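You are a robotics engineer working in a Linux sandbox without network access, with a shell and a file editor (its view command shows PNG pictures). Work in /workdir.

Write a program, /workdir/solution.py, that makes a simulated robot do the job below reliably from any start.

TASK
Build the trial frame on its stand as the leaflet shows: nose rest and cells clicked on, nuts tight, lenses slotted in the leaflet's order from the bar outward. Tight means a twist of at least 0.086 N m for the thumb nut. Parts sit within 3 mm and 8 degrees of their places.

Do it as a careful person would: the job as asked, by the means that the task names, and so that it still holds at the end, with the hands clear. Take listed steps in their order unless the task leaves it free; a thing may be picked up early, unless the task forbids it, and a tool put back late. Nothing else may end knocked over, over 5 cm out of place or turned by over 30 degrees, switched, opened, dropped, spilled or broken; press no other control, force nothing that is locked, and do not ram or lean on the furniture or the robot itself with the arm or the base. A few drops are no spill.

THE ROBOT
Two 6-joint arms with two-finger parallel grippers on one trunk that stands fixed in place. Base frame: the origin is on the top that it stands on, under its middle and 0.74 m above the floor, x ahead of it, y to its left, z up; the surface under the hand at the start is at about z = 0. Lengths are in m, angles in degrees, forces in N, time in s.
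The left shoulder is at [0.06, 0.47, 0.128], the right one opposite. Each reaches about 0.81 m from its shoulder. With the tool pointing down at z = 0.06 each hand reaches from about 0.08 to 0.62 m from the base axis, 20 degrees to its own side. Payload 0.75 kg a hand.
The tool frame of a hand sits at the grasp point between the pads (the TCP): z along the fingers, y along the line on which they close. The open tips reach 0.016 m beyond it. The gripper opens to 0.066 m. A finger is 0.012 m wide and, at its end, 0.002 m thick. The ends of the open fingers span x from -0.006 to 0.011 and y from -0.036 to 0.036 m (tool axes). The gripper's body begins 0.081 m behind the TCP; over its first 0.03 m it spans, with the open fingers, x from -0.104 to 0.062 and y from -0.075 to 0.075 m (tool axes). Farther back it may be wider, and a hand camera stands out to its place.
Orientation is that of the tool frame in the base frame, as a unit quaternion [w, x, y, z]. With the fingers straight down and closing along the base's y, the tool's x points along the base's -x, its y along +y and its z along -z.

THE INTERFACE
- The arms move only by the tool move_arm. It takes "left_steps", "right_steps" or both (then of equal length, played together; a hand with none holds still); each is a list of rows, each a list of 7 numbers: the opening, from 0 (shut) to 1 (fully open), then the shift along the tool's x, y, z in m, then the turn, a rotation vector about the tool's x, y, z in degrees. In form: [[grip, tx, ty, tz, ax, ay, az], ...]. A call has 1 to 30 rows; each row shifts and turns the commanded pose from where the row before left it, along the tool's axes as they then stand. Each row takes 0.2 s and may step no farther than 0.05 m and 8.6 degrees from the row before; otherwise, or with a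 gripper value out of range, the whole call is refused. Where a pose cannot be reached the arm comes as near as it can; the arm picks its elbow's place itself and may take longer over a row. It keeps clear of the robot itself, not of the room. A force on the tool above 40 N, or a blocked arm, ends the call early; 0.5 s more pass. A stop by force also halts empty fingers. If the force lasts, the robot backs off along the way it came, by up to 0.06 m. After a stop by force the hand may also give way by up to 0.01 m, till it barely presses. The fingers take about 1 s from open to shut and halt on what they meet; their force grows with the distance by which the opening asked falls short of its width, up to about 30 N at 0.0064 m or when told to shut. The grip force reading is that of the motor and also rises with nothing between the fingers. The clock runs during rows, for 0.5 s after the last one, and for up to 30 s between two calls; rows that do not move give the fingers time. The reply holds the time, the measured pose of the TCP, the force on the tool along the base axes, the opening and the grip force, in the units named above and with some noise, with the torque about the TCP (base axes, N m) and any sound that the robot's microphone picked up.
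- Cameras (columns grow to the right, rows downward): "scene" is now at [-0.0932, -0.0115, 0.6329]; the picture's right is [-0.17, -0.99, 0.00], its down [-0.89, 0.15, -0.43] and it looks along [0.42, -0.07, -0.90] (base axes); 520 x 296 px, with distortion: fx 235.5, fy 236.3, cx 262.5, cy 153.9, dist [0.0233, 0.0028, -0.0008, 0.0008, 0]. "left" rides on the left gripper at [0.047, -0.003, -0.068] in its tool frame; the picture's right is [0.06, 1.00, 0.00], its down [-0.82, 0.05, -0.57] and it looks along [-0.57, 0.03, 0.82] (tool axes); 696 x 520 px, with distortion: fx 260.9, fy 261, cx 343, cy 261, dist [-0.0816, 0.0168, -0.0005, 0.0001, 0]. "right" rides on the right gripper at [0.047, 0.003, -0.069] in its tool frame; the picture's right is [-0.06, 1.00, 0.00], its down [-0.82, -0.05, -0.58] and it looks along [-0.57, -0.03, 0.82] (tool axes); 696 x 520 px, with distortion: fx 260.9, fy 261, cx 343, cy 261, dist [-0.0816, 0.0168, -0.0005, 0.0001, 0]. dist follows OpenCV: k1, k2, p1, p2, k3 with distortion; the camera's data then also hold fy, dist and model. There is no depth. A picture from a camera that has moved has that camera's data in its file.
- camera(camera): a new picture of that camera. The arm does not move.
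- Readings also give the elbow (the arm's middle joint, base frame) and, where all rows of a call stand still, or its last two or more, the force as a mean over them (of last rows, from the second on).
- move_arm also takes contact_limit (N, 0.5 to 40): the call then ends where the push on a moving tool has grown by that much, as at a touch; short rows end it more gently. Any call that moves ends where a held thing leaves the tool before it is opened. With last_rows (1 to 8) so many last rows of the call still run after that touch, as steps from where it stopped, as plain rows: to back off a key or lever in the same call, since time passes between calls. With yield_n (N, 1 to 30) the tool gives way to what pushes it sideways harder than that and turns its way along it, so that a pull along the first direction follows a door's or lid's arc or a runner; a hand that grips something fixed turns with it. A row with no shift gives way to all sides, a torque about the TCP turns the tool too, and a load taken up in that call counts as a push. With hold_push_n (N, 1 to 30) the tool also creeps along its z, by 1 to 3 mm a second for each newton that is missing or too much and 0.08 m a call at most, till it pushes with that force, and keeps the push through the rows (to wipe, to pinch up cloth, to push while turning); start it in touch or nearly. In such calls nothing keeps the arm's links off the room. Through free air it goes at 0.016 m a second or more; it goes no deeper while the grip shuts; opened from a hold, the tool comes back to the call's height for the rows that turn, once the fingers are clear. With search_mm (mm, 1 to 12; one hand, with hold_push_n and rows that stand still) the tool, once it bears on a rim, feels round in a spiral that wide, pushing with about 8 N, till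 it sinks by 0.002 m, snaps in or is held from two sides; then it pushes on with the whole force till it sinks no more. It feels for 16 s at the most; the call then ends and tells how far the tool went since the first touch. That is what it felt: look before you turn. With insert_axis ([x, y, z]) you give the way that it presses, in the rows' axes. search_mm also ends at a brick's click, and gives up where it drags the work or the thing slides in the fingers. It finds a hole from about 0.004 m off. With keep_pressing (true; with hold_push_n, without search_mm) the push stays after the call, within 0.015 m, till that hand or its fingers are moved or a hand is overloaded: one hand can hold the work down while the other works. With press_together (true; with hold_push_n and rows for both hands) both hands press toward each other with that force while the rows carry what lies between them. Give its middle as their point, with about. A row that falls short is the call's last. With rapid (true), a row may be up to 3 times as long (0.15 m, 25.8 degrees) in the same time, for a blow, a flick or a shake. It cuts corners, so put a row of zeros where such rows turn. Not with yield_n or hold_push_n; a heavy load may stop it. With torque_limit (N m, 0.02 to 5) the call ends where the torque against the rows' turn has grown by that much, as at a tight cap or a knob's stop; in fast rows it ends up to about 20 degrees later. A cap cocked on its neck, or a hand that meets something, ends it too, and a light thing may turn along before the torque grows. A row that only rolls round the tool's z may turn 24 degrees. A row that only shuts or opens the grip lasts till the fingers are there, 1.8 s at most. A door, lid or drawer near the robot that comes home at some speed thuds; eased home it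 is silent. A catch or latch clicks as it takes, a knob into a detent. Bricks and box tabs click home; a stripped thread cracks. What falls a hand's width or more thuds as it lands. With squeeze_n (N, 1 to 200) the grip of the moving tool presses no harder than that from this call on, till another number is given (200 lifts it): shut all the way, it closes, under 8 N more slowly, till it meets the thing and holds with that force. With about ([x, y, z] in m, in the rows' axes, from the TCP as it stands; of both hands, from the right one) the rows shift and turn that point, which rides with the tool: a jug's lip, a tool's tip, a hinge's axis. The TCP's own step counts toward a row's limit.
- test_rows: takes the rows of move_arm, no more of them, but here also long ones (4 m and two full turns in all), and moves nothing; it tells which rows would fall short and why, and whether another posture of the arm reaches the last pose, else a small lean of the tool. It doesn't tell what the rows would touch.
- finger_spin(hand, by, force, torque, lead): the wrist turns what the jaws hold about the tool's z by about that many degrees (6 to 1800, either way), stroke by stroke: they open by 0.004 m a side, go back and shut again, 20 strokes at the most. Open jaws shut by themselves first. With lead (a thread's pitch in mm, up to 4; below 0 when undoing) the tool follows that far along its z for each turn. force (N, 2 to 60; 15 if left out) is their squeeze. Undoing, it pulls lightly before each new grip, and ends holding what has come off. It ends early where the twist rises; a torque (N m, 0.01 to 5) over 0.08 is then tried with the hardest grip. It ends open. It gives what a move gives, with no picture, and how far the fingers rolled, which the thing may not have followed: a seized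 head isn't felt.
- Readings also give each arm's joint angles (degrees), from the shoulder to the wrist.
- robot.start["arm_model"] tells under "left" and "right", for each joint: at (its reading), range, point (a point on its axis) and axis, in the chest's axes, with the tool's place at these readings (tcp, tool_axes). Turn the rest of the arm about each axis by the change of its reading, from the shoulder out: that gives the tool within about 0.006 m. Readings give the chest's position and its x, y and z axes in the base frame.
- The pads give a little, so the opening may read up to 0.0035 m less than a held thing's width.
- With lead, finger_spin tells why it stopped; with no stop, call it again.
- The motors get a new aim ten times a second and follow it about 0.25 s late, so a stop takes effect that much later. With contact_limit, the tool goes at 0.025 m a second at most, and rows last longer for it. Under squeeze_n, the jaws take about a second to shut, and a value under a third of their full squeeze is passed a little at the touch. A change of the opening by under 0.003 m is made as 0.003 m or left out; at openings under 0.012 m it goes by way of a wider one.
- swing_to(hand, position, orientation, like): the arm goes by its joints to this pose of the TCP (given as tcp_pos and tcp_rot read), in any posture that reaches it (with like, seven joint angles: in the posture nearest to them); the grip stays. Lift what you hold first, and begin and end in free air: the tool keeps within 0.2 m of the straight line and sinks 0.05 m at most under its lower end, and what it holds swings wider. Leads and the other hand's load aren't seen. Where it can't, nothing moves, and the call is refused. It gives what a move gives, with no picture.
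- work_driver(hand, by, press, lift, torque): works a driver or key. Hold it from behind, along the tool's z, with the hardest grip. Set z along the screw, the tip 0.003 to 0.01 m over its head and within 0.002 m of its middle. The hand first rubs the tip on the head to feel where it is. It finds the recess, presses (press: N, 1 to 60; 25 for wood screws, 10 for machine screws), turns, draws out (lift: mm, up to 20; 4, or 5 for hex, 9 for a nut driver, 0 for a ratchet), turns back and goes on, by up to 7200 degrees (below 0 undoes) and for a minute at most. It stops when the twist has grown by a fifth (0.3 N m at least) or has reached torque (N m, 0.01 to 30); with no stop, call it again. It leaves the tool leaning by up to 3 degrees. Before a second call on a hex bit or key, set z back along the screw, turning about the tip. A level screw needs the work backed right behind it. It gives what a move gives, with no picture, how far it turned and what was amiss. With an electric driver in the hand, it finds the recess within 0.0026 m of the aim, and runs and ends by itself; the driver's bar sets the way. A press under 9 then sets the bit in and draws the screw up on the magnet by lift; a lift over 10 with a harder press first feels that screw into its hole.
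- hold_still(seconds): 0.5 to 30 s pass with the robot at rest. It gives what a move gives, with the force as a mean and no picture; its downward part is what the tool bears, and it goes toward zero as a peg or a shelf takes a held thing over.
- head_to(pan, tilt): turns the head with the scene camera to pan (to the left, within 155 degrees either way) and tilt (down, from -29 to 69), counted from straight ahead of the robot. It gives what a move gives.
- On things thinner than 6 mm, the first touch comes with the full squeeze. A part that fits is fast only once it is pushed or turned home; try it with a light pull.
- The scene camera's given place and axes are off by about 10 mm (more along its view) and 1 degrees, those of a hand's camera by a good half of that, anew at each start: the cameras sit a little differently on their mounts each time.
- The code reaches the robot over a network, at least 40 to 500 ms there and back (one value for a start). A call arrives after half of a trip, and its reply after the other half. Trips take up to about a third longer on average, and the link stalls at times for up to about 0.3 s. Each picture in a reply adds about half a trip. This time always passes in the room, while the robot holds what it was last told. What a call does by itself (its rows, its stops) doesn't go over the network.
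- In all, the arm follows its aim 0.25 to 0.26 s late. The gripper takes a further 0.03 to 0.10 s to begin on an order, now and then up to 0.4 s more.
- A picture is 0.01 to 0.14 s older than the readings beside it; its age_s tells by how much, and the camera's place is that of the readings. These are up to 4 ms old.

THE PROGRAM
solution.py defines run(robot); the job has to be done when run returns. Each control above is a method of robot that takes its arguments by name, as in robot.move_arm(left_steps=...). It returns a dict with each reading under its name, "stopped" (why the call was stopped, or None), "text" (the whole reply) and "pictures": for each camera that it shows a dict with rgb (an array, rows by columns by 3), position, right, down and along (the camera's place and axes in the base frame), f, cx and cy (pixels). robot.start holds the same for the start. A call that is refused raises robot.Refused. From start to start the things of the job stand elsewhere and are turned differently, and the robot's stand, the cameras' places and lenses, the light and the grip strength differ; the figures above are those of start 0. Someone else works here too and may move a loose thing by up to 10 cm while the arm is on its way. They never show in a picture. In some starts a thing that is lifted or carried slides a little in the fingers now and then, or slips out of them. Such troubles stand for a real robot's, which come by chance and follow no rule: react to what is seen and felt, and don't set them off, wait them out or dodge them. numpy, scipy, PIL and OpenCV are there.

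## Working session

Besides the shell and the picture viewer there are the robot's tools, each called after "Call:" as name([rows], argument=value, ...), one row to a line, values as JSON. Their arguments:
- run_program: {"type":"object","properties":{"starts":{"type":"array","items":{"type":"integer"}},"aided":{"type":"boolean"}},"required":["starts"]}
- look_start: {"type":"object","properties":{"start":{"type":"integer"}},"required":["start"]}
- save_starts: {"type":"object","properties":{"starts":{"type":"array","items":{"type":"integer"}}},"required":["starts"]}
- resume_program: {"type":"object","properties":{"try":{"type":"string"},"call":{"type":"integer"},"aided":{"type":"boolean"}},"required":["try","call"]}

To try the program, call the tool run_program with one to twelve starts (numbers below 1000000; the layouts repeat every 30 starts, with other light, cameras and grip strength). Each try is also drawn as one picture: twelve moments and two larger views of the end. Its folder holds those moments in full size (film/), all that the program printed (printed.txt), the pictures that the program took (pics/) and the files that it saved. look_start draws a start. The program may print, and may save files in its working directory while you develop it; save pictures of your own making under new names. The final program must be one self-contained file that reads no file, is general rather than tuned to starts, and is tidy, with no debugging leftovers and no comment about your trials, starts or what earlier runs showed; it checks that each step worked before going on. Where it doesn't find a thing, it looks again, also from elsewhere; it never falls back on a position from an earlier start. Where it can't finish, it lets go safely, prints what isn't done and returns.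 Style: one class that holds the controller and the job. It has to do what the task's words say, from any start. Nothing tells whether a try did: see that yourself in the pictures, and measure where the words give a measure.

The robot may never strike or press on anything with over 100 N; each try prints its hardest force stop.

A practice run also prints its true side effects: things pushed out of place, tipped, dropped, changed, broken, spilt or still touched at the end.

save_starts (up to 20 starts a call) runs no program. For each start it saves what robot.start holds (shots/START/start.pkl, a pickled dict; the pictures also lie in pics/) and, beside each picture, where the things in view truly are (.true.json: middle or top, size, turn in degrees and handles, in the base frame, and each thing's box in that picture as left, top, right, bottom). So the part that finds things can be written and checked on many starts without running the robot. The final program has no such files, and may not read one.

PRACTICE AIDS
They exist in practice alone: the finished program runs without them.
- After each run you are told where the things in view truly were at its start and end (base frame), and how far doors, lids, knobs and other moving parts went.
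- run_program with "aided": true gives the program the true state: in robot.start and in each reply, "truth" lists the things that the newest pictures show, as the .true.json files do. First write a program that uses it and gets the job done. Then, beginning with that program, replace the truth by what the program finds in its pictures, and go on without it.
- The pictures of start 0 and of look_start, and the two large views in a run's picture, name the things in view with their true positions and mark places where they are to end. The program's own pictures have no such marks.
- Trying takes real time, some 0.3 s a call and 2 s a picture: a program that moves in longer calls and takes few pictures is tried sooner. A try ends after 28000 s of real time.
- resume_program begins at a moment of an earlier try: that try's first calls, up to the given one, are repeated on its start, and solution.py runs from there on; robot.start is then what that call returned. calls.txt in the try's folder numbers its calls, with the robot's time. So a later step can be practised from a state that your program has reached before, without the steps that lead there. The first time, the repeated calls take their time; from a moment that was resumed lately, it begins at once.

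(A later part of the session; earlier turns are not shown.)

```bash
cd /workdir && cat src/a_geom.py src/e_things.py
```

```text
import contextlib
import functools
import heapq
import itertools
import math
from types import SimpleNamespace

import cv2
import numpy as np
from scipy.spatial import ConvexHull
from scipy.spatial.transform import Rotation


class Node(SimpleNamespace):
    """A record that equals only itself: an arm, a camera, a thing or a grasp."""
    __eq__, __ne__, __hash__ = object.__eq__, object.__ne__, object.__hash__


# ---------------------------------------------------------------------------
# Rigid motions. Lengths are in millimetres and angles in degrees throughout.
# ---------------------------------------------------------------------------

EX, EY, EZ = np.eye(3)
RAD = math.pi / 180


def unit(v):
    v = np.asarray(v, float)
    return v / np.maximum(np.linalg.norm(v, axis=-1, keepdims=True), 1e-12)


def rot(v):
    """Rotation matrix of a rotation vector."""
    return cv2.Rodrigues(np.asarray(v, float) * RAD)[0]


def rotvec(matrix):
    return Rotation.from_matrix(matrix[:3, :3]).as_rotvec(degrees=True)


def pose(p=(0, 0, 0), turn=(0, 0, 0)):
    """4 x 4 pose from a position and a rotation vector or matrix."""
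    out = np.eye(4)
    out[:3, :3] = rot(turn) if np.ndim(turn) == 1 else turn
    out[:3, 3] = p
    return out


def inv(a):
    return pose(-a[:3, :3].T @ a[:3, 3], a[:3, :3].T)


def carry(a, points):
    return np.asarray(points, float) @ a[:3, :3].T + a[:3, 3]


def twist(a):
    """Shift and rotation vector of a pose, as six numbers."""
    return np.r_[a[:3, 3], rotvec(a)]


def nudge(a, step):
    """A pose shifted and turned about its own origin, along the outer axes."""
    return pose(a[:3, 3] + step[:3], rot(step[3:]) @ a[:3, :3])


def stepped(a, step):
    """A pose shifted and turned along its own axes."""
    return a @ pose(step[:3], step[3:])


def gap(a, b):
    """The step that nudges pose b onto pose a."""
    return np.r_[a[:3, 3] - b[:3, 3], rotvec(a[:3, :3] @ b[:3, :3].T)]


def adjoint(a):
    """Carries a small motion (shift, turn) from the frame a into the frame that a is given in."""
    out = np.zeros((6, 6))
    out[:3, :3] = out[3:, 3:] = a[:3, :3]
    x, y, z = a[:3, 3] * RAD
    out[:3, 3:] = np.array([[0, -z, y], [z, 0, -x], [-y, x, 0]]) @ a[:3, :3]
    return out


def scatter(frame, spread):
    """Covariance of small motions that have these spreads along and about the axes of a frame."""
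    moves = adjoint(frame) * spread
    return moves @ moves.T


def lifted(a, dz):
    return pose((0, 0, dz)) @ a


def yaw_of(a):
    return math.degrees(math.atan2(a[1, 0], a[0, 0]))


def angle_between(a, b):
    return math.degrees(math.acos(np.clip(unit(a) @ unit(b), -1, 1)))


def wrap(angle):
    return (angle + 180) % 360 - 180


# ---------------------------------------------------------------------------
# Shapes: unions of convex solids, with sample points along their edges.
# ---------------------------------------------------------------------------

def box(x, y, z):
    return np.array(list(itertools.product(x, y, z)), float)


def prism(outline, span, axis=2):
    """Convex outline drawn out along an axis; the outline keeps the other axes' order."""
    return np.vstack([np.insert(np.asarray(outline, float), axis, s, axis=1) for s in span])


def circle(radius, centre=(0, 0), count=24):
    a = np.arange(count) * 2 * math.pi / count
    return np.c_[np.cos(a), np.sin(a)] * radius + centre


def ring(inner, outer, span, axis=2, centre=(0, 0), count=24):
    a, b = circle(inner, centre, count), circle(outer, centre, count)
    return [prism([a[i - 1], a[i], b[i], b[i - 1]], span, axis) for i in range(count)]


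def plate(half_x, half_y, radius, height):
    corners = box((radius - half_x, half_x - radius), (radius - half_y, half_y - radius), (0,))
    return prism(np.vstack([circle(radius, c[:2], 16) for c in corners]), (0, height))


def mirrored(solids, axis=0):
    flip = np.ones(3)
    flip[axis] = -1
    return list(solids) + [s * flip for s in solids]


def make_shape(parts):
    """A rigid thing made of convex solids, given as {material: [corner points, ...]}."""
    solids = [s for group in parts.values() for s in group]
    hulls = [ConvexHull(s) for s in solids]
    faces = [np.unique(h.equations.round(6) + 0.0, axis=0) for h in hulls]
    planes = np.zeros((len(faces), max(map(len, faces)), 4))
    planes[:, :, 3] = -1e6
    for k, f in enumerate(faces):
        planes[k, :len(f)] = f
    corners = np.vstack(solids)
    middle = (corners.min(0) + corners.max(0)) / 2
    shape = SimpleNamespace(
        solids=solids, planes=planes, middle=middle, radius=np.linalg.norm(corners - middle, axis=1).max(),
        low=np.array([s.min(0) for s in solids]), high=np.array([s.max(0) for s in solids]),
        hull=corners[ConvexHull(corners).vertices])
    sample_edges(shape, hulls, [m for m, group in parts.items() for _ in group])
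    shape.cloud = shape.point[np.unique((shape.point / 1.5).round(), axis=0, return_index=True)[1]]
    return shape


def sample_edges(shape, hulls, materials, spacing=0.8):
    """Give a shape points along its open edges, each with its tangent and its two faces' normals."""
    rows = []
    for hull, material in zip(hulls, materials):
        for f, (corners, others) in enumerate(zip(hull.simplices, hull.neighbors)):
            for k, g in enumerate(others):
                n1, n2 = hull.equations[f, :3], hull.equations[g, :3]
                if g < f or n1 @ n2 > 0.9999:
                    continue
                a, b = hull.points[np.delete(corners, k)]
                length = np.linalg.norm(b - a)
                count = max(1, round(length / spacing))
                same = np.r_[(b - a) / length, n1, n2, length / count, MATERIALS.index(material)]
                rows.append(np.c_[a + np.outer(np.arange(count) + 0.5, b - a) / count, np.tile(same, (count, 1))])
    point, tangent, n1, n2, rest = np.hsplit(np.vstack(rows), (3, 6, 9, 12))
    cosine = np.sum(n1 * n2, 1, keepdims=True)
    # Directions that lead away from the edge along each of its two faces.
    t1, t2 = unit(n1 * cosine - n2), unit(n2 * cosine - n1)
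    open1 = depth_in(shape, point + 0.03 * n1 + 0.15 * t1) <= 0
    open2 = depth_in(shape, point + 0.03 * n2 + 0.15 * t2) <= 0
    crease = (depth_in(shape, point + 0.1 * (n1 + n2)) > 0) & (open1 ^ open2)
    keep = (open1 & open2) | crease
    n1 = np.where((crease & open2)[:, None], n2, n1)
    n2 = np.where(crease[:, None], n1, n2)
    shape.point, shape.tangent, shape.n1, shape.n2 = point[keep], tangent[keep], n1[keep], n2[keep]
    shape.inward, shape.smooth = unit(t1 + t2)[keep], (~crease & (cosine[:, 0] > 0.9))[keep]
    shape.length, shape.material = rest[keep, 0], rest[keep, 1].astype(int)
    shape.rank = np.arange(keep.sum()) * 0.6180339887 % 1


def depth_in(shape, points, reach=0.0):
    """How far each point is inside a shape (negative outside, down to -reach)."""
    out = np.full(len(points), -reach - 1e-6)
    near = np.flatnonzero(np.all((points > shape.low.min(0) - reach) & (points < shape.high.max(0) + reach), 1))
    p = points[near, None]
    i, k = np.nonzero(np.all((p > shape.low - reach) & (p < shape.high + reach), 2))
    planes = shape.planes[k]
    inside = -(np.einsum('nfk,nk->nf', planes[:, :, :3], points[near[i]]) + planes[:, :, 3]).max(1)
    np.maximum.at(out, near[i], inside)
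    return out


def hidden_by(shape, eye, points):
    """Which of the points a shape hides from the eye."""
    hidden = np.zeros(len(points), bool)
    far = np.linalg.norm(points - eye, axis=1)
    ray = (points - eye) / far[:, None]
    centre = (shape.low + shape.high) / 2 - eye
    radius = np.linalg.norm(shape.high - shape.low, axis=1) / 2
    along = ray @ centre.T
    i, k = np.nonzero((np.sum(centre ** 2, 1) - along ** 2 < radius ** 2) & (along - radius < far[:, None]))
    slope = np.einsum('nfk,nk->nf', shape.planes[k, :, :3], ray[i])
    slope[np.abs(slope) < 1e-9] = 1e-9
    cross = -(shape.planes @ np.r_[eye, 1] + 0.05)[k] / slope
    enter = np.where(slope < 0, cross, 0).max(1)
    leave = np.where(slope > 0, cross, np.inf).min(1)
    hidden[i[(enter < leave) & (enter < far[i] - 0.3)]] = True
    return hidden


def resting_pose(shape, up):
    """The pose of a shape that lies on the level z = 0 with one of its directions up, over the origin."""
    axis = np.cross(up, EZ)
    turn = rot((unit(axis) if axis.any() else EX) * angle_between(up, EZ))
    lowest = ((shape.hull - shape.middle) @ turn.T)[:, 2].min()
    return pose((0, 0, -lowest), turn) @ pose(-shape.middle)


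MATERIALS = ['steel', 'teal', 'wood', 'dark', 'orange', 'brass', 'pale',
             'red', 'blue', 'yellow', 'green', 'white', 'black']




# ---------------------------------------------------------------------------
# The job, as the leaflet shows it.
# ---------------------------------------------------------------------------

SHAPES = {'stand': make_shape(stand_solids()), 'parts board': make_shape(parts_board_solids()),
          'lens board': make_shape(lens_board_solids()), 'bar': make_shape(bar_solids()),
          'nose rest': make_shape(nose_rest_solids()), 'cell': make_shape(cell_solids()),
          'side arm': make_shape(side_arm_solids()), 'nut': make_shape(nut_solids())}
# Material and half size of the three flat things that the parts stand on.
PLATES = {'stand': ('teal', (91.7, 79.7)), 'parts board': ('wood', (99.8, 99.8)),
          'lens board': ('wood', (99.8, 99.8))}
# Lenses from the bar outward, for the cells on the left and on the right as seen from the front.
LENS_ORDER = {-1: ('red', 'yellow', 'green'), 1: ('black', 'blue', 'white')}
SHAPES.update({colour + ' lens': make_shape(lens_solids(colour)) for side in LENS_ORDER.values() for colour in side})
# Where the parts are kept: the board and the poses on it.
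HOMES = {'bar': ('lens board', [pose((0, 62, 32))]), 'nose rest': ('parts board', [pose((66, -72, 54.3))]),
         'cell': ('parts board', [pose((55, 12, 70)), pose((55, 78, 70))]),
         'side arm': ('parts board', [pose((-42, -65, 43)), pose((-80, -65, 43))]),
         'nut': ('parts board', [pose((2, -75, PLATE_TOP)), pose((2, -35, PLATE_TOP))])}
HOMES['lens'] = 'lens board', [pose((x, y, 27.3)) for x in (-62, 0, 62) for y in (-8, -68)]
# The directions of each kind of part that can point up when it lies loose.
RESTS = {'bar': [EZ, EY], 'nut': [EZ, -EZ, EY], 'lens': [EY, (0.95, 0, -0.31), (-0.95, 0, -0.31)],
         'nose rest': [(0, -0.94, -0.35), (0, 0.9, 0.44), (-0.99, 0, -0.11), (0.99, 0, -0.11)],
         'cell': [EY, (0, 0.85, -0.53), (0, -0.96, 0.28), EZ, (0.91, 0.05, -0.4), (-0.91, 0.05, -0.4)],
         'side arm': [(0, 0.21, 0.98), EX, -EX, -EZ]}
# Those of them in which it is safe to lay the part down for a new grip.
STEADY = {'bar': RESTS['bar'], 'nut': RESTS['nut'], 'lens': [], 'nose rest': RESTS['nose rest'],
          'cell': RESTS['cell'][:3], 'side arm': RESTS['side arm'][:3]}
# Where each kind of part may be pinched: the middle between the fingers, the closing axis, the width and a cost.
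PINCHES = {
    'bar': [((x, 0, -4), EY, 9.8, abs(x) / 2) for x in (0, -15, 15, -30, 30, -52, 52)]
           + [((x, 0, -5.9), EZ, 11.8, 15) for x in (-32, 32)],
    'nose rest': [((x, 0, -1.5), EY, 16.7, abs(x)) for x in (0, -2.5, 2.5)]
                 + [((0, y, 1), EX, 11.8, 5 + abs(y)) for y in (0, -3, 3)] + [((0, 0, 9.5), EX, 10.3, 15)]
                 + [((x, 13, -34), EY, 13.3, 8) for x in (-6, 6)]
                 + [((0, 7.65, -19), EY, 3.3, 12), ((0, 7.65, -19), EX, 5.8, 12), ((0, 13, -38.5), EX, 21.5, 20)],
    'cell': [((0, 0, -1.5), EY, 16.7, 0), ((0, 0, -1), EX, 15.6, 10), ((0, -20, -56), EX, 16.4, 25)]
            + [((0, y, -37), EX, 46.4, 0) for y in (-9, -22)]
            + [((x, -18.5, -39), EY, 25.6, 10) for x in (-20, 20)]
            + [(rot((0, a, 0)) @ (0, -5.5, -19.7) - 35.7 * EZ, rot((0, a, 0)) @ EZ, 7.2, 30)
               for a in (-138, -42, 42, 138)],
    'side arm': [((0, y, 5.5), EX, 8.8, abs(y - 55) / 3) for y in (35, 55, 90)]
                + [((0, y, 4.9), EZ, 9.4, abs(y - 60) / 3) for y in (35, 60, 88)],
    'nut': [((0, 0, 8.5), EX, 15.6, 0), ((0, 0, 5), EX, 15.6, 5), ((0, 0, 6), EZ, 12, 20)],
    'lens': [((0, 0, 38), EY, 2.7, 0), ((0, 0, 26), EY, 2.7, 10), ((0, 0, -13), EY, 2.7, 20)]
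            + [((x, 0, 0), EY, 2.7, 25) for x in (-16, 16)] + [((0, y, 0), EX, 37.7, 10) for y in (-3, 3)]}
# The point of the tool that goes to a pinch's middle, and the middle of the shut fingers' end.
BITE, TIP = np.array([3.2, 0, 12]), np.array([3.4, 0, 16])


def seat_of(entry, keys, tops, play, behind=0, drop=0, catch=4.5, left=0, heed=(1, 1, 1)):
    """How a kind of part goes in.

    entry: the height at which it meets its seat; keys: its points that have to be in line by then;
    tops: where it can be pressed; play: how it may lie once it is in; behind: how far behind the seat
    it comes down at first; drop: the most that it may be dropped; catch: how high it may stay when
    lowered; left: how high it stays till it is fastened; heed: how much its turn about each axis counts.
    """
    return SimpleNamespace(entry=entry, keys=np.array(keys, float), tops=np.array(tops, float), play=play,
                           behind=behind, drop=drop, catch=catch, left=left, heed=heed)


SEATS = {
    'bar': seat_of(8, [(-70, 0, -12), (70, 0, -12)], [(-55, 0, 0), (55, 0, 0)], (0.6, 0.4, 0.3, 1, 0.2, 0.3),
                   catch=3.5, heed=(0.4, 1, 1)),
    'nose rest': seat_of(11, [(-6, 0, -11), (6, 0, -11)], [(0, 0, 11.8)], (1, 0.4, 0.4, 1, 1, 1), 6, left=1),
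    'cell': seat_of(11, [(-8, 0, -11), (8, 0, -11)], [(0, 0, 4)], (1, 0.4, 0.4, 1, 1, 1), -7, left=1),
    'side arm': seat_of(11, [(0, 0, 0), (0, 80, 0)], [(0, 28, 9.6)], (0.6, 0.6, 0.3, 0.4, 1, 0.6)),
    'nut': seat_of(8, [(0, 0, 0)], [(0, 0, 12)], (0.4, 0.4, 1.5, 2, 2, 0.1), catch=6.8, left=4.2, heed=(1, 1, 0)),
    'lens': seat_of(15.5, [(-17, 0, -8), (17, 0, -8)], [(0, 0, 40.6)], (0.8, 0.6, 0.4, 1.5, 3, 1.5), -7,
                    drop=10, catch=14, heed=(1, 0.3, 1))}
CLIPS = 'nose rest', 'cell'
FASTENED = *CLIPS, 'nut'
MOST_STEPS = 30
# Where a part is aimed beside its seat, after it has not gone in so many times.
DITHER = [(0, 0), (0, 0), (1.3, 0), (-1.3, 0), (0, 0.9), (0, -0.9)]
# A nut's width, its way down for each degree, and the degrees that it turns freely before it nears the side arm.
NUT_WIDTH, NUT_LEAD, NUT_RUN = 15.6, 0.7 / 360, 2110
# The twist that makes a nut tight, and what the wrist's own friction adds to its reading.
TIGHT, WRIST_FRICTION = 0.086, 0.024
# The leaflet is a card that leans back from its lower edge; all else on the bench is lower than the ceiling.
LEAFLET_LEAN, LEAFLET_HALF, LEAFLET_HEIGHT = 27, 214, 300
LEAFLET_DRAWINGS = [(153, 38), (25, 42), (-128, 42)] + [(y, z) for y in (153, 52, -50, -151) for z in (124, 212)]
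CEILING = 118
# Where the hands pass a part, how far from it the taking hand starts, and the least cost of changing the hold.
MEETING, STAND_OFF, PASSING = (230, 0, 180), 90, 70
# The merit from which a part counts as seen, in the open and among the others on the frame.
PLAIN, FAINT = 0.3, 0.2
# How far a part is looked for around its pose, and how it may shift in the fingers on the way.
LEEWAY = {'loose': (6, 6, 1.5, 4, 4, 10), 'held': (4, 1, 4, 3, 15, 3), 'placed': (2, 2, 3, 3, 3, 3),
          'edge on': (0.7, 0.3, 3, 1, 2, 1)}
CARRIED = (0.4, 0.1, 0.8, 0.3, 1.5, 0.3)


def leaflet_pose(view):
    """The pose of the leaflet's lower edge, found by its dark drawings on light paper; None if not in view."""
    around = [(-15, 0), (15, 0), (0, -6), (-45, 6), (45, 6), (0, -28)]
    spots = carry(turn_y(LEAFLET_LEAN), [(0, y + dy, z + dz) for y, z in LEAFLET_DRAWINGS for dy, dz in around])
    feet = level_grid(np.arange(340, 640, 5.0), np.arange(-220, 320, 5.0), 0).reshape(-1, 1, 3)
    light, found = np.log(cv2.GaussianBlur(view.grey, (0, 0), 1.5) + 10), []
    for yaw in range(-30, 31, 2):
        pixels = pixels_of(view, feet + spots @ rot((0, 0, yaw)).T)
        level, clear = (sample(image, pixels).reshape(len(feet), -1, 6) for image in (light, view.clear))
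        contrast = np.minimum(level[..., 3:].min(2) - level[..., :3].max(2), level[..., 3:].min(2) - level.max(2) + 0.4)
        score = np.mean(ramp(contrast, 0, 0.35) * clear.min(2), 1)
        found.append((score.max(), yaw, score.argmax()))
    score, yaw, k = max(found)
    return turn_z(yaw, feet[k, 0]) if score > 0.35 else None


@functools.cache
def grasps_of(model, kind):
    """The ways to hold a kind of part: poses of the tool in its frame, at every slant about each closing axis."""
    grasps = []
    for (middle, axis, width, cost), slant, flip in itertools.product(PINCHES[kind], range(0, 360, 15), (1, -1)):
        y, z = flip * axis, rot(slant * axis) @ (EX if axis[1] else EY)
        tool = pose(middle, np.c_[np.cross(y, z), y, z]) @ pose(-BITE)
        if hand_clearance(carry(inv(tool), SHAPES[model].cloud), width + 1.4, width + 8) > 0.2:
            grasps.append(Node(tool=tool, width=width, cost=cost))
    return grasps


def turns_of(kind):
    """The turns that leave a kind of part as it was."""
    return [turn_z(angle) for angle in range(0, 180 if kind == 'nut' else 1, 30)]


@functools.cache
def hands_apart(giver, taker):
    """The least room between a hand that holds a part and one that comes along its own axis to take it."""
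    if giver.tool[:3, 2] @ taker.tool[:3, 2] > 0.55:
        return 0.0
    least = 8.0
    for back in (0, 10, 25, 50):
        relative = inv(giver.tool) @ taker.tool @ pose((0, 0, -back))
        least = min(least, hand_clearance(carry(relative, hand_cloud(taker.width + 12)), giver.width, giver.width + 8, 8))
        if least > 0:
            least = min(least, hand_clearance(carry(inv(relative), hand_cloud(giver.width)), taker.width, taker.width + 12, 8))
        if least <= 0:
            break
    return least


@functools.cache
def rests_for(model, kind, grasp):
    """The resting poses in which a part can be laid on the bench, or taken from it, with a grasp."""
    rests = [resting_pose(SHAPES[model], unit(up)) for up in STEADY[kind]]
    return {k: rest for k, rest in enumerate(rests) if (rest @ grasp.tool)[2, 2] < -0.6
            and abs((rest @ grasp.tool)[2, 1]) < 0.2 and carry(rest @ grasp.tool, hand_hull(grasp.width + 12))[:, 2].min() > 0.6}
```

```bash
cd /workdir && cat src/f_control.py src/g_look.py
```

```text
class Setback(Exception):
    """A step did not go as planned."""


class FrameBuilder:
    """Builds the trial frame with two arms and their hand cameras."""

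    def __init__(self, robot):
        self.robot = robot
        self.cov = np.zeros((0, 0))
        self.things, self.leaflet = [], pose((455, 0, 0))
        self.heard, self.trouble, self.touched = '', 'none', False
        self.arms = [self.add_arm(hand) for hand in SIDE]
        self.take_readings(robot.start)
        self.stand, self.parts_board, self.lens_board = self.plates = [self.add_thing(name, name) for name in PLATES]
        self.parts = self.add_parts()

    # -- What is known: one filter over the arms' errors and the poses of all things -------------

    def add_unknowns(self, spread):
        count = len(self.cov)
        self.cov = np.pad(self.cov, (0, len(spread)))
        self.cov[count:, count:] = np.diag(np.square(spread))
        return slice(count, count + len(spread))

    def add_arm(self, hand):
        picture = self.robot.start['pictures'][hand]
        tool = tool_reading(self.robot.start, hand)
        mount = inv(tool) @ camera_reading(picture)
        arm = Node(name=hand, kind='arm', state='free', parent=None, errors=EXACT.copy(), load=None, grip=1.0,
                   at=self.add_unknowns(ERROR_SPREAD), q=joints_for(hand, tool), aim=None, sure=False,
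                   way=np.zeros(6), bias=np.zeros((2, 6)), mount=mount, white=grey_level(picture['rgb']),
                   examined=False)
        arm.camera = Node(name=hand + ' camera', kind='camera', parent=arm, local=mount,
                          at=self.add_unknowns((5, 4, 7, 0.4, 0.4, 0.4)))
        return arm

    def add_thing(self, name, model, base=None, goal=None):
        thing = Node(name=name, model=model, kind='lens' if model.endswith(' lens') else model, base=base, goal=goal,
                     shape=SHAPES[model], parent=None, local=None, at=self.add_unknowns(np.zeros(6)), state='unseen',
                     examined=False, done=False, last_seen=None, blanks=[], failed=[], run=0,
                     steps=0, misses=0, pushes=0, reviews=0, impasses=0)
        self.things.append(thing)
        return thing

    def other(self, arm):
        return self.arms[arm is self.arms[0]]

    def riders(self, node):
        """All things that go along with a node."""
        return [rider for thing in self.things if thing.parent is node for rider in (thing, *self.riders(thing))]

    def place_of(self, node):
        """The pose in the room of an arm's tool, a camera or a thing."""
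        if node is None:
            return np.eye(4)
        if node.kind == 'arm':
            return links(node.name, node.q, node.errors)[-1]
        return self.place_of(node.parent) @ node.local

    def motion_of(self, node):
        """How a node moves in the room with each of the filter's unknowns."""
        out = np.zeros((6, len(self.cov)))
        while node is not None:
            out[:, node.at] = (error_jacobian(node.name, node.q, node.errors) if node.kind == 'arm'
                               else adjoint(self.place_of(node)))
            node = node.parent
        return out

    def relative_motion(self, thing, node):
        """The same for a thing as seen from a node, along the thing's own axes."""
        return adjoint(inv(self.place_of(thing))) @ (self.motion_of(thing) - self.motion_of(node))

    def put(self, thing, parent, place, state):
        """Forget where a thing was and take it to be about there."""
        thing.parent, thing.local, thing.state = parent, inv(self.place_of(parent)) @ place, state
        self.cov[thing.at] = self.cov[:, thing.at] = 0

    def doubt(self, thing, spread, place):
        """Covariance for spreads about a thing's middle, along the tool's axes, its seat's or the room's."""
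        axes = thing.local if thing.state == 'held' else np.eye(4) if thing.state == 'placed' else place
        return scatter(pose(thing.shape.middle, axes[:3, :3].T), spread)

    def loosen(self, thing, spread):
        self.cov[thing.at, thing.at] += self.doubt(thing, spread, self.place_of(thing))

    def fuse(self, thing, camera, fit, floor, gate):
        """Update the filter with a fitted pose, unless that is too far from what the filter expects."""
        wanted = inv(self.place_of(camera)) @ fit.place

        def miss():
            return twist(inv(self.place_of(thing)) @ self.place_of(camera) @ wanted)

        jacobian = self.relative_motion(thing, camera)
        spread = self.cov @ jacobian.T
        prior = jacobian @ spread + 1e-6 * np.eye(6)
        blunt = np.linalg.inv(np.eye(6) + fit.information @ floor)
        information = blunt @ fit.information
        gain = np.linalg.inv(np.eye(6) + information @ prior)
        shift = prior @ gain @ (information @ miss() + blunt @ fit.pull)
        left_over = miss() - shift
        fit.surprise = shift @ np.linalg.solve(prior, shift) + left_over @ information @ left_over
        if fit.surprise > gate:
            return False
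        for _ in range(2):
            step = spread @ np.linalg.solve(prior, miss() - left_over)
            for arm in self.arms:
                arm.errors = arm.errors + step[arm.at]
            for node in [arm.camera for arm in self.arms] + self.things:
                if node.local is not None:
                    node.local = stepped(node.local, step[node.at])
        self.cov = self.cov - spread @ gain @ information @ spread.T
        self.cov = (self.cov + self.cov.T) / 2
        return True

    def set_joints(self, arm, q):
        """Take new joint readings; the tool's own small error fades as the posture changes."""
        kept = math.exp(-np.linalg.norm(q - arm.q) / 60)
        tool = np.arange(arm.at.stop - 6, arm.at.stop)
        arm.q, arm.errors = q, np.r_[arm.errors[:-6], arm.errors[-6:] * kept]
        self.cov[tool] *= kept
        self.cov[:, tool] *= kept
        self.cov[tool, tool] += (1 - kept ** 2 + 0.002) * ERROR_SPREAD[-6:] ** 2

    def take_readings(self, reply):
        for arm in self.arms:
            self.set_joints(arm, joint_reading(reply, arm.name))
            arm.opening = reply[arm.name + '_opening'] * 1000
            arm.force, arm.torque = (np.array(reply[arm.name + key]) for key in ('_ft_force', '_torque'))
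        self.heard += reply.get('text', '')
        return reply

    # -- Moving ----------------------------------------------------------------------------------

    def call(self, control, **arguments):
        try:
            return self.take_readings(getattr(self.robot, control)(**arguments))
        except self.robot.Refused as refusal:
            raise Setback(f'{control} was refused: {refusal}') from refusal

    def lead(self, arm, q):
        """The aim that brings the joints to q."""
        return q + drag(q, arm.way) + arm.bias[(arm.way > 0) * 1, range(6)]

    def posture(self, arm, tool):
        """The joints for a pose of the tool. To reach farther, the hand leans about its fingertips or its load."""
        pivot = carry(tool @ arm.load.local, arm.load.shape.middle) if arm.load else carry(tool, BITE)
        for lean in np.arange(0, 30, 0.5):
            q = joints_for(arm.name, leaning(arm.name, tool, pivot, lean), arm.errors)
            if q[2] >= LOWEST[2] and q[4] <= HIGHEST[4]:
                break
        return np.clip(q, LOWEST, HIGHEST)

    def anchor(self, arm):
        """Set the commanded pose anew, which rows can only change but not tell."""
        aim = self.lead(arm, self.posture(arm, self.place_of(arm)))
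        tool = links(arm.name, aim)[-1]
        x, y, z, w = Rotation.from_matrix(tool[:3, :3]).as_quat()
        self.call('swing_to', hand=arm.name, position=(tool[:3, 3] / 1000).tolist(), orientation=[w, x, y, z],
                  like=np.insert(aim, 2, 0).tolist())
        arm.aim, arm.sure = aim, True

    def send(self, arm, aims, **options):
        """Play joint aims as rows; gives the reason if the arm was stopped."""
        frames = [links(arm.name, arm.aim)[-1]]
        for aim in aims:
            start, end = frames[-1], links(arm.name, aim)[-1]
            step = gap(end, start)
            count = 1 + int(max(np.linalg.norm(step[:3]) / 49, np.linalg.norm(step[3:]) / 8.5))
            frames += [between(start, end, (k + 1) / count) for k in range(count)]
        for first in range(0, len(frames) - 1, 30):
            part = frames[first:first + 31]
            rows = [[arm.grip, *(twist(inv(a) @ b) / (1000, 1000, 1000, 1, 1, 1)).tolist()]
                    for a, b in zip(part, part[1:])]
            reply = self.call('move_arm', **{arm.name + '_steps': rows}, **options)
            if reply['stopped']:
                arm.aim, arm.sure = arm.q, False
                return reply['stopped']
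        arm.aim = aims[-1]
        return None

    def move(self, arm, path, pace=32.0, learn=True, **options):
        """Take the joints along a path, at most pace millimetres a row, easing in and out."""
        path = np.array([arm.q, *path])
        tools = [links(arm.name, q)[-1] for q in path]
        steps = np.array([gap(b, a) for a, b in zip(tools, tools[1:])])
        cost = np.max([np.linalg.norm(steps[:, :3], axis=1), np.linalg.norm(steps[:, 3:], axis=1) * 4.2,
                       np.abs(np.diff(path, axis=0)).max(1) * 3], 0)
        done = np.r_[0, np.cumsum(cost + 1e-6)]
        count = int(done[-1] / pace + min(2.9, 1 + done[-1] / 8))
        speed = np.minimum(1, np.minimum(np.arange(1, count + 1) / 2, np.arange(count, 0, -1) / 4))
        marks = np.cumsum(speed) / speed.sum() * done[-1]
        aims, last, stride = [], arm.q, np.zeros(6)
        for q in np.array([np.interp(marks, done, joint) for joint in path.T]).T:
            way = np.where(np.abs(q - last) > 0.02, np.sign(q - last), arm.way)
            stride = np.where(way == arm.way, stride, 0) + np.abs(q - last)
            arm.way, last = way, q
            aims.append(self.lead(arm, q))
        stopped = self.send(arm, aims, **options)
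        arm.wanted, arm.trim = path[-1], np.zeros(6)
        if learn and not stopped:
            miss = (arm.aim - self.lead(arm, arm.q)) * (stride > 0.6)
            if np.abs(miss).max() > 1.2:
                arm.sure = False
            else:
                forward = (arm.way > 0) * 1
                arm.bias[forward, range(6)] += 0.3 * miss
                arm.bias[1 - forward, range(6)] += 0.15 * miss
        arm.offset = arm.bias[(arm.way > 0) * 1, range(6)]
        return stopped

    def inch(self, arm, tool, key, along):
        """One short stage of an approach along a direction; gives the reason if the arm was stopped.

        It makes up for what the last stage missed at a key point of the tool.
        """
        def joints(place):
            return self.posture(arm, place @ pose(-key))

        here, last, goal = (place @ pose(key) for place in (
            self.place_of(arm), links(arm.name, arm.wanted, arm.errors)[-1], tool))
        shift, turn = np.split(gap(last, here), 2)
        miss = np.r_[shift - 0.7 * along * (shift @ along), along * (turn @ along)]
        arm.trim = arm.trim + 0.5 * miss
        arm.way = np.clip((joints(nudge(here, miss + gap(goal, last))) - arm.q) / 0.08, -1, 1)
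        start, end = joints(nudge(last, arm.trim)), joints(nudge(goal, arm.trim))
        arm.wanted = joints(goal)
        return self.send(arm, [q + drag(q, arm.way) + arm.offset for q in ((start + 2 * end) / 3, end)])

    def roll(self, arm, opening, angle):
        """Set the grip and then turn the hand about its own axis."""
        arm.grip, count = opening / 66, 1 + int(abs(angle) / 23.9)
        rows = [[arm.grip, 0, 0, 0, 0, 0, turn] for turn in [0] + [angle / count] * count]
        stopped = self.call('move_arm', **{arm.name + '_steps': rows})['stopped']
        arm.aim = arm.aim - SIDE[arm.name] * angle * np.eye(6)[5]
        if stopped:
            arm.aim, arm.sure = arm.q, False
        self.check(arm, stopped)

    def relax(self, arm):
        """Take the push off a hand, so that it stays where it is when it lets go."""
        arm.way, arm.wanted, arm.trim = arm.way / 2, arm.q, np.zeros(6)
        self.send(arm, [arm.q + drag(arm.q, arm.way) + arm.offset])

    def set_grip(self, arm, opening):
        arm.grip = min(1.0, opening / 66)
        self.send(arm, [arm.aim])

    def line_to(self, arm, *tools):
        """The joint path that takes the tool straight from pose to pose."""
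        path = []
        for start, end in zip((self.place_of(arm), *tools), tools):
            count = 1 + int(np.linalg.norm(gap(end, start) * (1, 1, 1, 2, 2, 2)) / 8)
            path += [self.posture(arm, between(start, end, (k + 1) / count)) for k in range(count)]
        return path

    def aside(self, arm, tool, points, along):
        """How far points that ride with the tool are beside their places, across a direction."""
        miss = carry(tool, points) - carry(self.place_of(arm), points)
        return miss - np.outer(miss @ along, along)

    # -- Looking ---------------------------------------------------------------------------------

    def snap(self, arm, picture=None):
        """A new view through a hand's camera."""
        if picture is None:
            picture = self.robot.camera(camera=arm.name)['pictures'][arm.name]
        self.set_joints(arm, joints_for(arm.name, camera_reading(picture) @ inv(arm.mount)))
        view = make_view(picture, arm.white)
        view.arm, view.pose = arm, self.place_of(arm.camera)
        own = [PALM.solids[0]] + [s for piece in FINGERS + [FINGER_ROOT] for s in both_fingers(piece, arm.opening)]
        mask_out(view, [carry(inv(arm.camera.local), solid) for solid in own])
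        other = self.other(arm)
        frames = links(other.name, other.q, other.errors)
        view.hand = [(PALM, frames[6]), (FOREARM, frames[3])] + [
            (FINGER, frames[6] @ np.diag((1, side, 1, 1)) @ pose((0, other.opening / 2, 0))) for side in (1, -1)]
        return view

    def sight(self, view, thing, place):
        """A view with all that may hide a thing in it, if the thing is at that place."""
        back = inv(view.pose)
        middle = carry(back @ place, thing.shape.middle)
        others = []
        for shape, where in view.hand + [(t.shape, self.place_of(t)) for t in self.things
                                         if t is not thing and t.state != 'unseen']:
            centre = carry(back @ where, shape.middle)
            along = np.clip(centre @ middle / (middle @ middle), 0, 1)
            if np.linalg.norm(centre - along * middle) < shape.radius + thing.shape.radius:
                others.append((shape, back @ where))
        return view, others

    def fit(self, view, thing, leeway=12, place=None, spread=np.zeros(6)):
        """Fit a thing in the newest view of a camera, near where the filter has it or near a place."""
        view.pose = self.place_of(view.arm.camera)
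        place = self.place_of(thing) if place is None else place
        moves = adjoint(inv(place)) @ (self.motion_of(thing if thing.state != 'unseen' else None)
                                       - self.motion_of(view.arm.camera))
        cov = moves @ self.cov @ moves.T + self.doubt(thing, spread, place) + 1e-6 * np.eye(6)
        return align([self.sight(view, thing, place)], thing.shape, place, cov, leeway)

    def accept(self, view, thing, fit, gate=math.inf):
        """Take a fit into the filter, allowing for what is not exact in the shapes and the lens."""
        ray = thing.shape.middle - (inv(fit.place) @ view.pose)[:3, 3]
        far, size = np.linalg.norm(ray), thing.shape.radius
        side = 0.1 + far / 1200
        turn = side / size / RAD
        floor = scatter(pose(thing.shape.middle, pointing(ray, (0.6, 0.7, 0.4))),
                        (side, side, side * max(1.5, far / size), 2 * turn, 2 * turn, turn))
        taken = self.fuse(thing, view.arm.camera, fit, floor, gate)
        view.pose = self.place_of(view.arm.camera)
        return taken

    def shift_to(self, view, thing, fit, spread):
        """A thing is found somewhere else than where it was."""
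        self.put(thing, thing.parent, fit.prior, 'loose' if thing.state == 'unseen' else thing.state)
        self.loosen(thing, spread)
        self.accept(view, thing, fit)

    def calibrate(self, arm, picture=None):
        """Find how a camera sits on its hand from the look of the fingers."""
        view = self.snap(arm, picture)
        mask_out(view, [])
        arm.shape = make_shape({'dark': [s for piece in FINGERS for s in both_fingers(piece, arm.opening)]})
        if self.cov[arm.camera.at, arm.camera.at].trace() > 10:
            given, trials = arm.camera.local, []
            for shift in itertools.product((0, -7, 7), (0,), (0, -9, 9), (0,), (0,), (0,)):
                arm.camera.local = nudge(given, np.array(shift))
                fit = self.fit(view, arm, 60)
                trials.append((fit.support, (inv(fit.place) @ view.pose)[:3, 3].tolist()))
            arm.camera.local = pose(max(trials)[1], given[:3, :3])
        fit = self.fit(view, arm, 6)
        if fit.support > 0.35:
            self.accept(view, arm, fit)
        return fit

    def in_view(self, view, thing):
        """The share of a thing that lies in the clear part of a view."""
        cloud = thing.shape.cloud[::1 + len(thing.shape.cloud) // 200]
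        points = carry(inv(view.pose) @ self.place_of(thing), cloud)
        return np.mean(sample(view.clear, project(view, points)) * (points[:, 2] > 15))

    def plate_fit(self, view, plate):
        """The best fit of the stand or a board anywhere in a view, or None."""
        material, half = PLATES[plate.model]
        fits = [self.fit(view, plate, 12, spot @ turn_z(quarter), (15, 15, 0, 0, 0, 6))
                for spot in plate_spots(view, material, half, 2)
                for quarter in range(0, 360, 90 if half[0] == half[1] else 180)]
        best = max((f for f in fits if f.count > 300 and f.support > 0.5), key=upright_support, default=None)
        return best if best and upright_support(best) > 0.35 else None

    def find_plates(self, view, wanted):
        """Search a view for plates, the plainest first; what stands on one is taken to have moved with it."""
        seen = []
        while True:
            fits = [(plate, self.plate_fit(view, plate)) for plate in wanted if plate not in seen]
            fits = [(plate, fit) for plate, fit in fits if fit]
            if not fits:
                return seen
            plate, fit = max(fits, key=lambda f: f[1].support * min(f[1].count, 450))
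            if plate.state == 'unseen' or not self.accept(view, plate, fit, 30):
                self.shift_to(view, plate, fit, (60, 60, 0, 0, 0, 20))
            seen.append(plate)

    def track_plate(self, view, plate):
        """Follow a plate that may have been nudged, from a hand that may be a little off; tells whether it shows."""
        self.loosen(plate, (0.15, 0.15, 0, 0, 0, 0.05))
        near = self.fit(view, plate)
        far = self.fit(view, plate, spread=(3, 3, 2, 0.7, 0.7, 1)) if near.count > 200 else near
        plain = near.support > 0.45 + 15 / (near.count + 1) and near.count > 70 + near.reach ** 2
        if plain and near.support > far.support - 0.04 and self.accept(view, plate, near, 30):
            return True
        if far is near or far.support < 0.45 + 30 / (far.count + 1):
            return False
        tool = np.arange(view.arm.at.stop - 6, view.arm.at.stop)
        self.cov[tool, tool] += 4 * ERROR_SPREAD[-6:] ** 2
        self.loosen(plate, (3, 3, 0, 0, 0, 1))
        return self.accept(view, plate, far, 40)

    def track_plates(self, view):
        """Follow the stand and the boards in a new view; gives those that it shows."""
        seen, missing = [], [plate for plate in self.plates if plate.state == 'unseen']
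        for plate in sorted((p for p in self.plates if p not in missing), key=lambda p: -self.in_view(view, p)):
            share = self.in_view(view, plate)
            if share > 0.08 and self.track_plate(view, plate):
                seen.append(plate)
            elif share > 0.3:
                missing.append(plate)
        return seen + self.find_plates(view, missing)

    def fit_in(self, views, thing, place, spread):
        """Fit a thing in several views, whose poses are taken as they are."""
        return align([self.sight(view, thing, place) for view in views], thing.shape, place,
                     self.doubt(thing, spread, place))

    def vacant(self, thing, place, leeway):
        """Whether a thing could be at a place without being inside another."""
        points, middle = carry(place, thing.shape.cloud[::3]), carry(place, thing.shape.middle)
        if any(np.linalg.norm(blank - middle[:2]) < 10 for blank in thing.blanks):
            return False
        for other in self.things:
            if other is not thing and other.state != 'unseen':
                back = inv(self.place_of(other))
                apart = np.linalg.norm(carry(back, middle) - other.shape.middle)
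                twin = other.kind == thing.kind and apart < (6 if other.state == 'placed' else 13)
                if twin or depth_in(other.shape, carry(back, points)).max() > leeway:
                    return False
        return True

    def homes_of(self, thing):
        board, places = HOMES[thing.kind]
        board = next(plate for plate in self.plates if plate.name == board)
        return [self.place_of(board) @ place for place in places]

    def rests_of(self, thing):
        """The ways in which a thing may lie: on a level top, or astray on its holder."""
        astray = [pose(home[:3, 3] * EZ - thing.shape.middle * (1, 1, 0)) for home in HOMES[thing.kind][1][:1]]
        return [resting_pose(thing.shape, unit(up)) for up in RESTS[thing.kind]] + astray

    def best_fit(self, views, thing, places, spread):
        fits = [self.fit_in(views, thing, place, spread) for place in places if self.vacant(thing, place, 4.5)]
        return max((fit for fit in fits if fit.count > 30 and self.vacant(thing, fit.place, 3)), key=merit, default=None)

    def sweep_for(self, views, thing, low, high):
        """The best fit of a thing that lies loose between two corners."""
        edges = [edge_maps(view, [outline(view, t.shape, inv(view.pose) @ self.place_of(t), step=1.5)
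                                  for t in self.things if t is not thing and t.state != 'unseen']) for view in views]
        return self.best_fit(views, thing, sweep(views, edges, thing.shape, self.rests_of(thing), low, high, 24),
                             (3, 3, 2, 7, 7, 8))
```

```bash
cd /workdir && cat src/h_travel.py src/i_find.py
```

```text
    # -- Getting about ---------------------------------------------------------------------------

    def extent(self, arm):
        """Points that span a hand and its load, in the tool's frame."""
        back = inv(self.place_of(arm))
        return np.vstack([hand_hull(max(arm.opening, 66 * arm.grip))]
                         + [carry(back @ self.place_of(thing), thing.shape.hull) for thing in self.riders(arm)])

    def balls(self, arm, q):
        balls = arm_balls(arm.name, q, arm.errors)
        if arm.load:
            hull = arm.load.shape.hull
            points = carry(links(arm.name, q, arm.errors)[-1] @ arm.load.local, hull[::1 + len(hull) // 12])
            balls = np.vstack([balls, np.c_[points, np.full(len(points), 10)]])
        return balls

    def room_gap(self, balls):
        """How far balls are from the leaflet and the head's mast."""
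        local = carry(inv(self.leaflet @ turn_y(LEAFLET_LEAN)), balls[:, :3])
        nearest = np.clip(local, (0, -LEAFLET_HALF, 0), (150, LEAFLET_HALF, LEAFLET_HEIGHT))
        return min((np.linalg.norm(local - nearest, axis=1) - balls[:, 3]).min(), ball_gap(balls, MAST_BALLS))

    def hand_gap(self, arm, q, opening):
        """The same for an arm in a posture; where it is close, the hand's true shape counts."""
        balls = arm_balls(arm.name, q, arm.errors)
        free = self.room_gap(balls)
        if -25 < free < 15:
            cloud = carry(links(arm.name, q, arm.errors)[-1], hand_cloud(opening))
            balls = np.vstack([balls[:-len(HAND_BALLS)], np.c_[cloud, np.full(len(cloud), 8)]])
            free = max(free, min(15, self.room_gap(balls)))
        return free

    def rise(self, arm, q):
        """The joint path on which a hand goes straight up from q till it is above all that is on the bench."""
        tool = links(arm.name, q, arm.errors)[-1]
        need = CEILING - carry(tool, self.extent(arm))[:, 2].min()
        heights = np.linspace(0, need, 2 + int(need / 10))[1:] if need > 0 else []
        return [q] + [self.posture(arm, lifted(tool, z)) for z in heights]

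    def crossing(self, arm, start, end, tuck, swing):
        """A joint path that stays above the bench; on the way the arm is tucked in and swung out by some degrees."""
        path, extent = [], self.extent(arm)
        for share in np.linspace(0, 1, 2 + int((np.abs(end - start).max() + 2 * max(tuck, swing)) / 3)):
            along = ramp(share, 0.2, 0.8) if swing else share
            away = ramp(min(share, 1 - share), 0, 0.2) if swing else math.sin(math.pi * share)
            q = np.clip(start + along * (end - start) + away * np.array([-swing, -tuck, 0.7 * tuck, 0, 0, 0]), LOWEST, HIGHEST)
            while carry(links(arm.name, q, arm.errors)[-1], extent)[:, 2].min() < CEILING - 5 and q[1] > LOWEST[1]:
                q[1] -= 0.5
            path.append(q)
        return path

    def route(self, arm, q):
        """A path to q that is clear of the room and the other arm, or None."""
        up, down = self.rise(arm, arm.q), self.rise(arm, q)[::-1]
        other = self.balls(self.other(arm), self.other(arm).q)

        def gaps(path):
            return np.array([(self.room_gap(b), ball_gap(b, other)) for b in (self.balls(arm, p) for p in path)])

        least = np.minimum((20, 25), gaps([up[-1], down[0]]).min(0) - 3)
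        if gaps(down)[:, 1].min() < 15:
            return None
        for tuck, swing in (0, 0), (12, 0), (25, 0), (45, 0), (0, 15), (15, 15), (30, 30), (30, 60):
            across = self.crossing(arm, up[-1], down[0], tuck, swing)
            if np.all(gaps(across) > least):
                return up + across + down
        return None

    def check(self, arm, stopped):
        if stopped:
            raise Setback(f'the {arm.name} arm was stopped: {stopped}')

    def follow(self, arm, path, pace=32.0):
        self.check(arm, self.move(arm, path, pace))

    def get_free(self, arm):
        """If an arm's commanded pose is in doubt, take it up into free air and set that anew."""
        if not arm.sure:
            arm.aim = arm.q if arm.aim is None else arm.aim
            path = self.rise(arm, arm.q)
            if len(path) > 1:
                self.move(arm, path, 20, learn=False)
            with contextlib.suppress(Setback):
                self.anchor(arm)

    def travel(self, arm, q, beside=False):
        """Take an arm to a posture over the top of things; the other arm makes way if it has to."""
        self.get_free(arm)
        other, path = self.other(arm), self.route(arm, q)
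        crowded = path is None or ball_gap(self.balls(arm, q), self.balls(other, other.q)) < 90
        if crowded and not beside and np.abs(other.q - PARKED)[:5].max() > 5:
            self.park(other)
            path = self.route(arm, q)
        if path is None:
            raise Setback(f'the {arm.name} arm has no clear way')
        self.follow(arm, path)

    def park(self, arm):
        parked = np.r_[PARKED[:5], np.clip(arm.q[5], -90, 90)]
        self.get_free(arm)
        self.follow(arm, self.route(arm, parked) or self.rise(arm, arm.q) + [parked])

    def viewpoint(self, arm, target, distance, tilts=(0, 12, 24, 36), headings=range(-180, 180, 30), near=None):
        """The handiest posture from which an arm's camera sees a point, with a cost; None if there is none."""
        found, near = [], arm.q if near is None else near
        for tilt, heading in itertools.product(tilts, headings):
            axes = rot((0, 0, heading)) @ rot((0, 9 - tilt, 0)) @ DOWN
            tool, sight = pose(target - axes @ (distance * SIGHT + arm.mount[:3, 3]), axes), axes @ SIGHT
            too_low = max(0, CEILING - 15 - carry(tool, self.extent(arm))[:, 2].min())
            q = joints_for(arm.name, pose(too_low * sight / sight[2]) @ tool, arm.errors)
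            if slack(q) > 3:
                found.append((3 * abs(tilt - tilts[0]) + 0.3 * np.abs(q - near).sum(), tilt, heading, q))
        for cost, _, _, q in sorted(found):
            if self.room_gap(self.balls(arm, q)) > 20:
                return cost, q
        return None

    # -- Finding the parts -----------------------------------------------------------------------

    def pivoted(self, view, thing):
        """The best fit of a held part that has pivoted about the pinch or rolled over between the fingers."""
        pinch, place = self.place_of(thing.parent) @ pose(BITE), self.place_of(thing)
        lengthwise = thing.local[:3, np.ptp(thing.shape.hull, axis=0).argmax()]
        turns = [angle * EY for angle in range(-80, 81, 20) if angle] + [90 * lengthwise, -90 * lengthwise]
        return max((self.fit(view, thing, 20, pinch @ pose(turn=turn) @ inv(pinch) @ place, LEEWAY['held'])
                    for turn in turns), key=merit)

    def track(self, view, thing):
        """Follow a part in a new view, where it was or near that; tells whether it shows."""
        spread = LEEWAY['edge on' if thing.kind == 'lens' and thing is view.arm.load else thing.state]
        near = self.fit(view, thing)
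        far = self.fit(view, thing, 20, spread=spread) if merit(near) < 0.7 else near
        best = max(merit(near), merit(far))
        if spread is LEEWAY['held'] and best < 0.45:
            turned = self.pivoted(view, thing)
            if merit(turned) > max(0.42, best + 0.12) and turned.count > 1.5 * thing.shape.radius:
                self.shift_to(view, thing, turned, spread)
                return True
        if merit(near) > max(PLAIN, best - 0.08) and self.accept(view, thing, near, 25):
            return True
        if merit(far) < PLAIN + 0.05 or far.count < 1.5 * thing.shape.radius:
            return False
        self.loosen(thing, spread)
        return self.accept(view, thing, far)

    def look(self, arm, *things):
        """Take a picture and follow in it the plates, the hand's load and some parts; view.seen tells which show."""
        view = self.snap(arm)
        view.seen = self.track_plates(view)
        for thing in dict.fromkeys((arm.load, *things)):
            if thing in self.parts and thing.state != 'unseen' and self.track(view, thing):
                view.seen.append(thing)
        return view

    def look_at(self, target, distance, things=(), arms=None, **angles):
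        """Look at a point with the handiest empty hand; gives None where none can."""
        target, options = np.array(target, float), []
        for arm in arms or [arm for arm in self.arms if arm.load is None]:
            found = self.viewpoint(arm, target, distance, **angles)
            if found:
                options.append((found[0] - 0.3 * SIDE[arm.name] * target[1], arm.name, arm, found[1]))
        if not options:
            return None
        arm, q = min(options)[2:]
        if arm.load is None:
            arm.grip = 1.0
        self.travel(arm, q)
        return self.look(arm, *things)

    def look_around(self, target, distance, count):
        """Views of a point from several sides."""
        views, anchors, headings = [], [], list(range(-180, 180, 30))
        while len(views) < count:
            view = self.look_at(target, distance, tilts=(24, 12, 36, 0), headings=headings)
            if view is None:
                break
            views.append(view)
            plate = next((thing for thing in view.seen if thing in self.plates), None)
            anchors.append((plate, inv(self.place_of(plate)) @ view.pose))
            tool = self.place_of(view.arm)
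            headings = [h for h in headings if abs(wrap(h + 90 - yaw_of(tool[:, 1:]))) > 70]
        for view, (plate, local) in zip(views, anchors):
            view.pose = self.place_of(plate) @ local
        return views

    def lay(self, thing, place):
        """Take a part to lie loose at about a place, and to go along with the plate that it is on."""
        middle = carry(place, thing.shape.middle)
        under = [plate for plate in self.plates if plate.state != 'unseen'
                 and np.all(np.abs(carry(inv(self.place_of(plate)), middle)[:2]) < PLATES[plate.name][1])]
        self.put(thing, under[0] if under else None, place, 'loose')
        self.loosen(thing, (1.5, 1.5, 0.7, 2, 2, 3))

    def lose(self, thing):
        """Note that a part is not where it was."""
        if thing.state != 'unseen':
            thing.last_seen = carry(self.place_of(thing), thing.shape.middle)
            self.put(thing, None, self.place_of(thing), 'unseen')
        thing.examined = thing.done = False
        for arm in self.arms:
            if arm.load is thing:
                arm.load = None

    def search(self, things, middle, half):
        """Look over a square of the bench for parts: first on their holders, then lying loose."""
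        views = self.look_around((*middle, 15), 1.6 * half, 3)
        if not views:
            return
        fits = [(thing, self.best_fit(views, thing, [home], (1.5, 1.5, 0.5, 2, 3, 2)))
                for thing in things for home in self.homes_of(thing)]
        for thing, fit in sorted((f for f in fits if f[1]), key=lambda f: -merit(f[1])):
            if thing.state == 'unseen' and merit(fit) > PLAIN + 0.05 and self.vacant(thing, fit.place, 3):
                self.lay(thing, fit.place)
                thing.examined = True
        for thing in things:
            if thing.state == 'unseen':
                fit = self.sweep_for(views, thing, middle - half, middle + half)
                if fit and merit(fit) > PLAIN:
                    self.lay(thing, fit.place)

    def goal_of(self, thing):
        """The pose in the room at which a part belongs. A side arm lies level, however the bar rolls in its pockets."""
        goal = self.place_of(thing.base) @ thing.goal
        if thing.kind == 'side arm':
            return pose(carry(goal, 8 * EZ) - 8 * EZ, self.place_of(self.stand)[:3, :3])
        return goal

    def misfit(self, thing, place):
        """By how much a part at a place is off its seat: the shift where it meets the seat, and its turn."""
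        seat = SEATS[thing.kind]
        key = pose(seat.keys.mean(0))
        off = inv(self.goal_of(thing) @ key) @ place @ key
        return off[:3, 3], np.linalg.norm(rotvec(off) * seat.heed)

    def in_seat(self, thing, place):
        """Whether a part at a place is on its seat, if not yet quite down."""
        if thing.base.state == 'unseen':
            return False
        shift, turn = self.misfit(thing, place)
        return turn < 10 and np.linalg.norm(shift[:2]) < 3.3 and -4 < shift[2] < SEATS[thing.kind].entry - 2

    def take_place(self, thing, place):
        """Take a part to be where it has been seen."""
        if self.in_seat(thing, place):
            self.put(thing, thing.base, place, 'placed')
            self.loosen(thing, SEATS[thing.kind].play)
        else:
            self.lay(thing, place)
        thing.examined = True
        thing.done = thing.state == 'placed' and (thing.done if thing.kind in FASTENED else self.seated(thing))

    def examine(self, thing):
        """Look closely at a part from several sides and settle how it lies."""
        views = self.look_around(carry(self.place_of(thing), thing.shape.middle), 110 + 1.3 * thing.shape.radius, 3)
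        place = self.place_of(thing)
        middle = carry(place, thing.shape.middle)[:2]
        if not views:
            fits = []
        elif thing.state == 'placed':
            shifts = itertools.product((0,), (0, -7, 7), (0, 7))
            fits = [self.fit_in(views, thing, place @ pose(shift), LEEWAY['placed']) for shift in shifts]
        else:
            fits = [self.best_fit(views, thing, [place], (3, 3, 2, 7, 7, 8)),
                    self.sweep_for(views, thing, middle - 30, middle + 30)]
        fit = max((fit for fit in fits if fit), key=merit, default=None)
        if fit is None or merit(fit) < (FAINT if thing.done and self.in_seat(thing, fit.place) else PLAIN):
            self.lose(thing)
            thing.blanks.append(middle)
        else:
            self.take_place(thing, fit.place)

    def find(self, thing):
        """Search for a part where it was last seen and then all over the bench."""
        spots = [(self.place_of(plate)[:2, 3], 170) for plate in self.plates]
        spots += [(np.array((x, y)), 150) for x in (150, 380) for y in (0, 240, -240)]
        near = self.homes_of(thing)[0][:2, 3] if thing.last_seen is None else thing.last_seen[:2]
        thing.blanks = []
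        for middle, half in [(near, 130)] + sorted(spots, key=lambda spot: np.linalg.norm(spot[0] - near)):
            self.search([thing], middle, half)
            if thing.state != 'unseen' and not thing.examined:
                self.examine(thing)
            if thing.state != 'unseen':
                return
        raise Setback(f'the {thing.name} is nowhere to be seen')

    def survey(self):
        """Look over the bench from high up till the stand and both boards have shown."""
        for x, y in (310, -200), (310, 200), (310, 0), (220, -260), (220, 260), (400, -100), (400, 100), (180, 0):
            if all(plate.examined for plate in self.plates) and all(arm.examined for arm in self.arms):
                return
            view = self.look_at((x, y, 0), 400, arms=[arm for arm in self.arms if not arm.examined], headings=(0,))
            if view:
                view.seen += self.find_plates(view, [p for p in self.plates if not p.examined and p not in view.seen])
                for node in view.seen + [view.arm] * bool(view.seen):
                    node.examined = True
        for plate in self.plates:
            if not plate.examined:
                raise Setback(f'the {plate.name} is nowhere to be seen')

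    def get_bearings(self):
        """Calibrate the cameras, then find the stand, the boards, the leaflet and the parts."""
        for arm in self.arms:
            for attempt in range(3):
                if self.calibrate(arm, None if attempt else self.robot.start['pictures'][arm.name]).support > 0.4:
                    break
                self.anchor(arm)
                self.set_grip(arm, 40 - 20 * attempt)
        self.survey()
        for arm in self.arms:
            side = SIDE[arm.name]
            view = self.look_at((540, 60 * side, 100), 400, arms=[arm], tilts=(50,), headings=(-20 * side,))
            leaflet = view and leaflet_pose(view)
            if leaflet is not None:
                self.leaflet = leaflet
                break
        for board, half in (self.parts_board, 180), (self.lens_board, 150):
            kept = [part for part in self.parts if HOMES[part.kind][0] == board.name]
            self.search(kept, self.place_of(board)[:2, 3], half)
```

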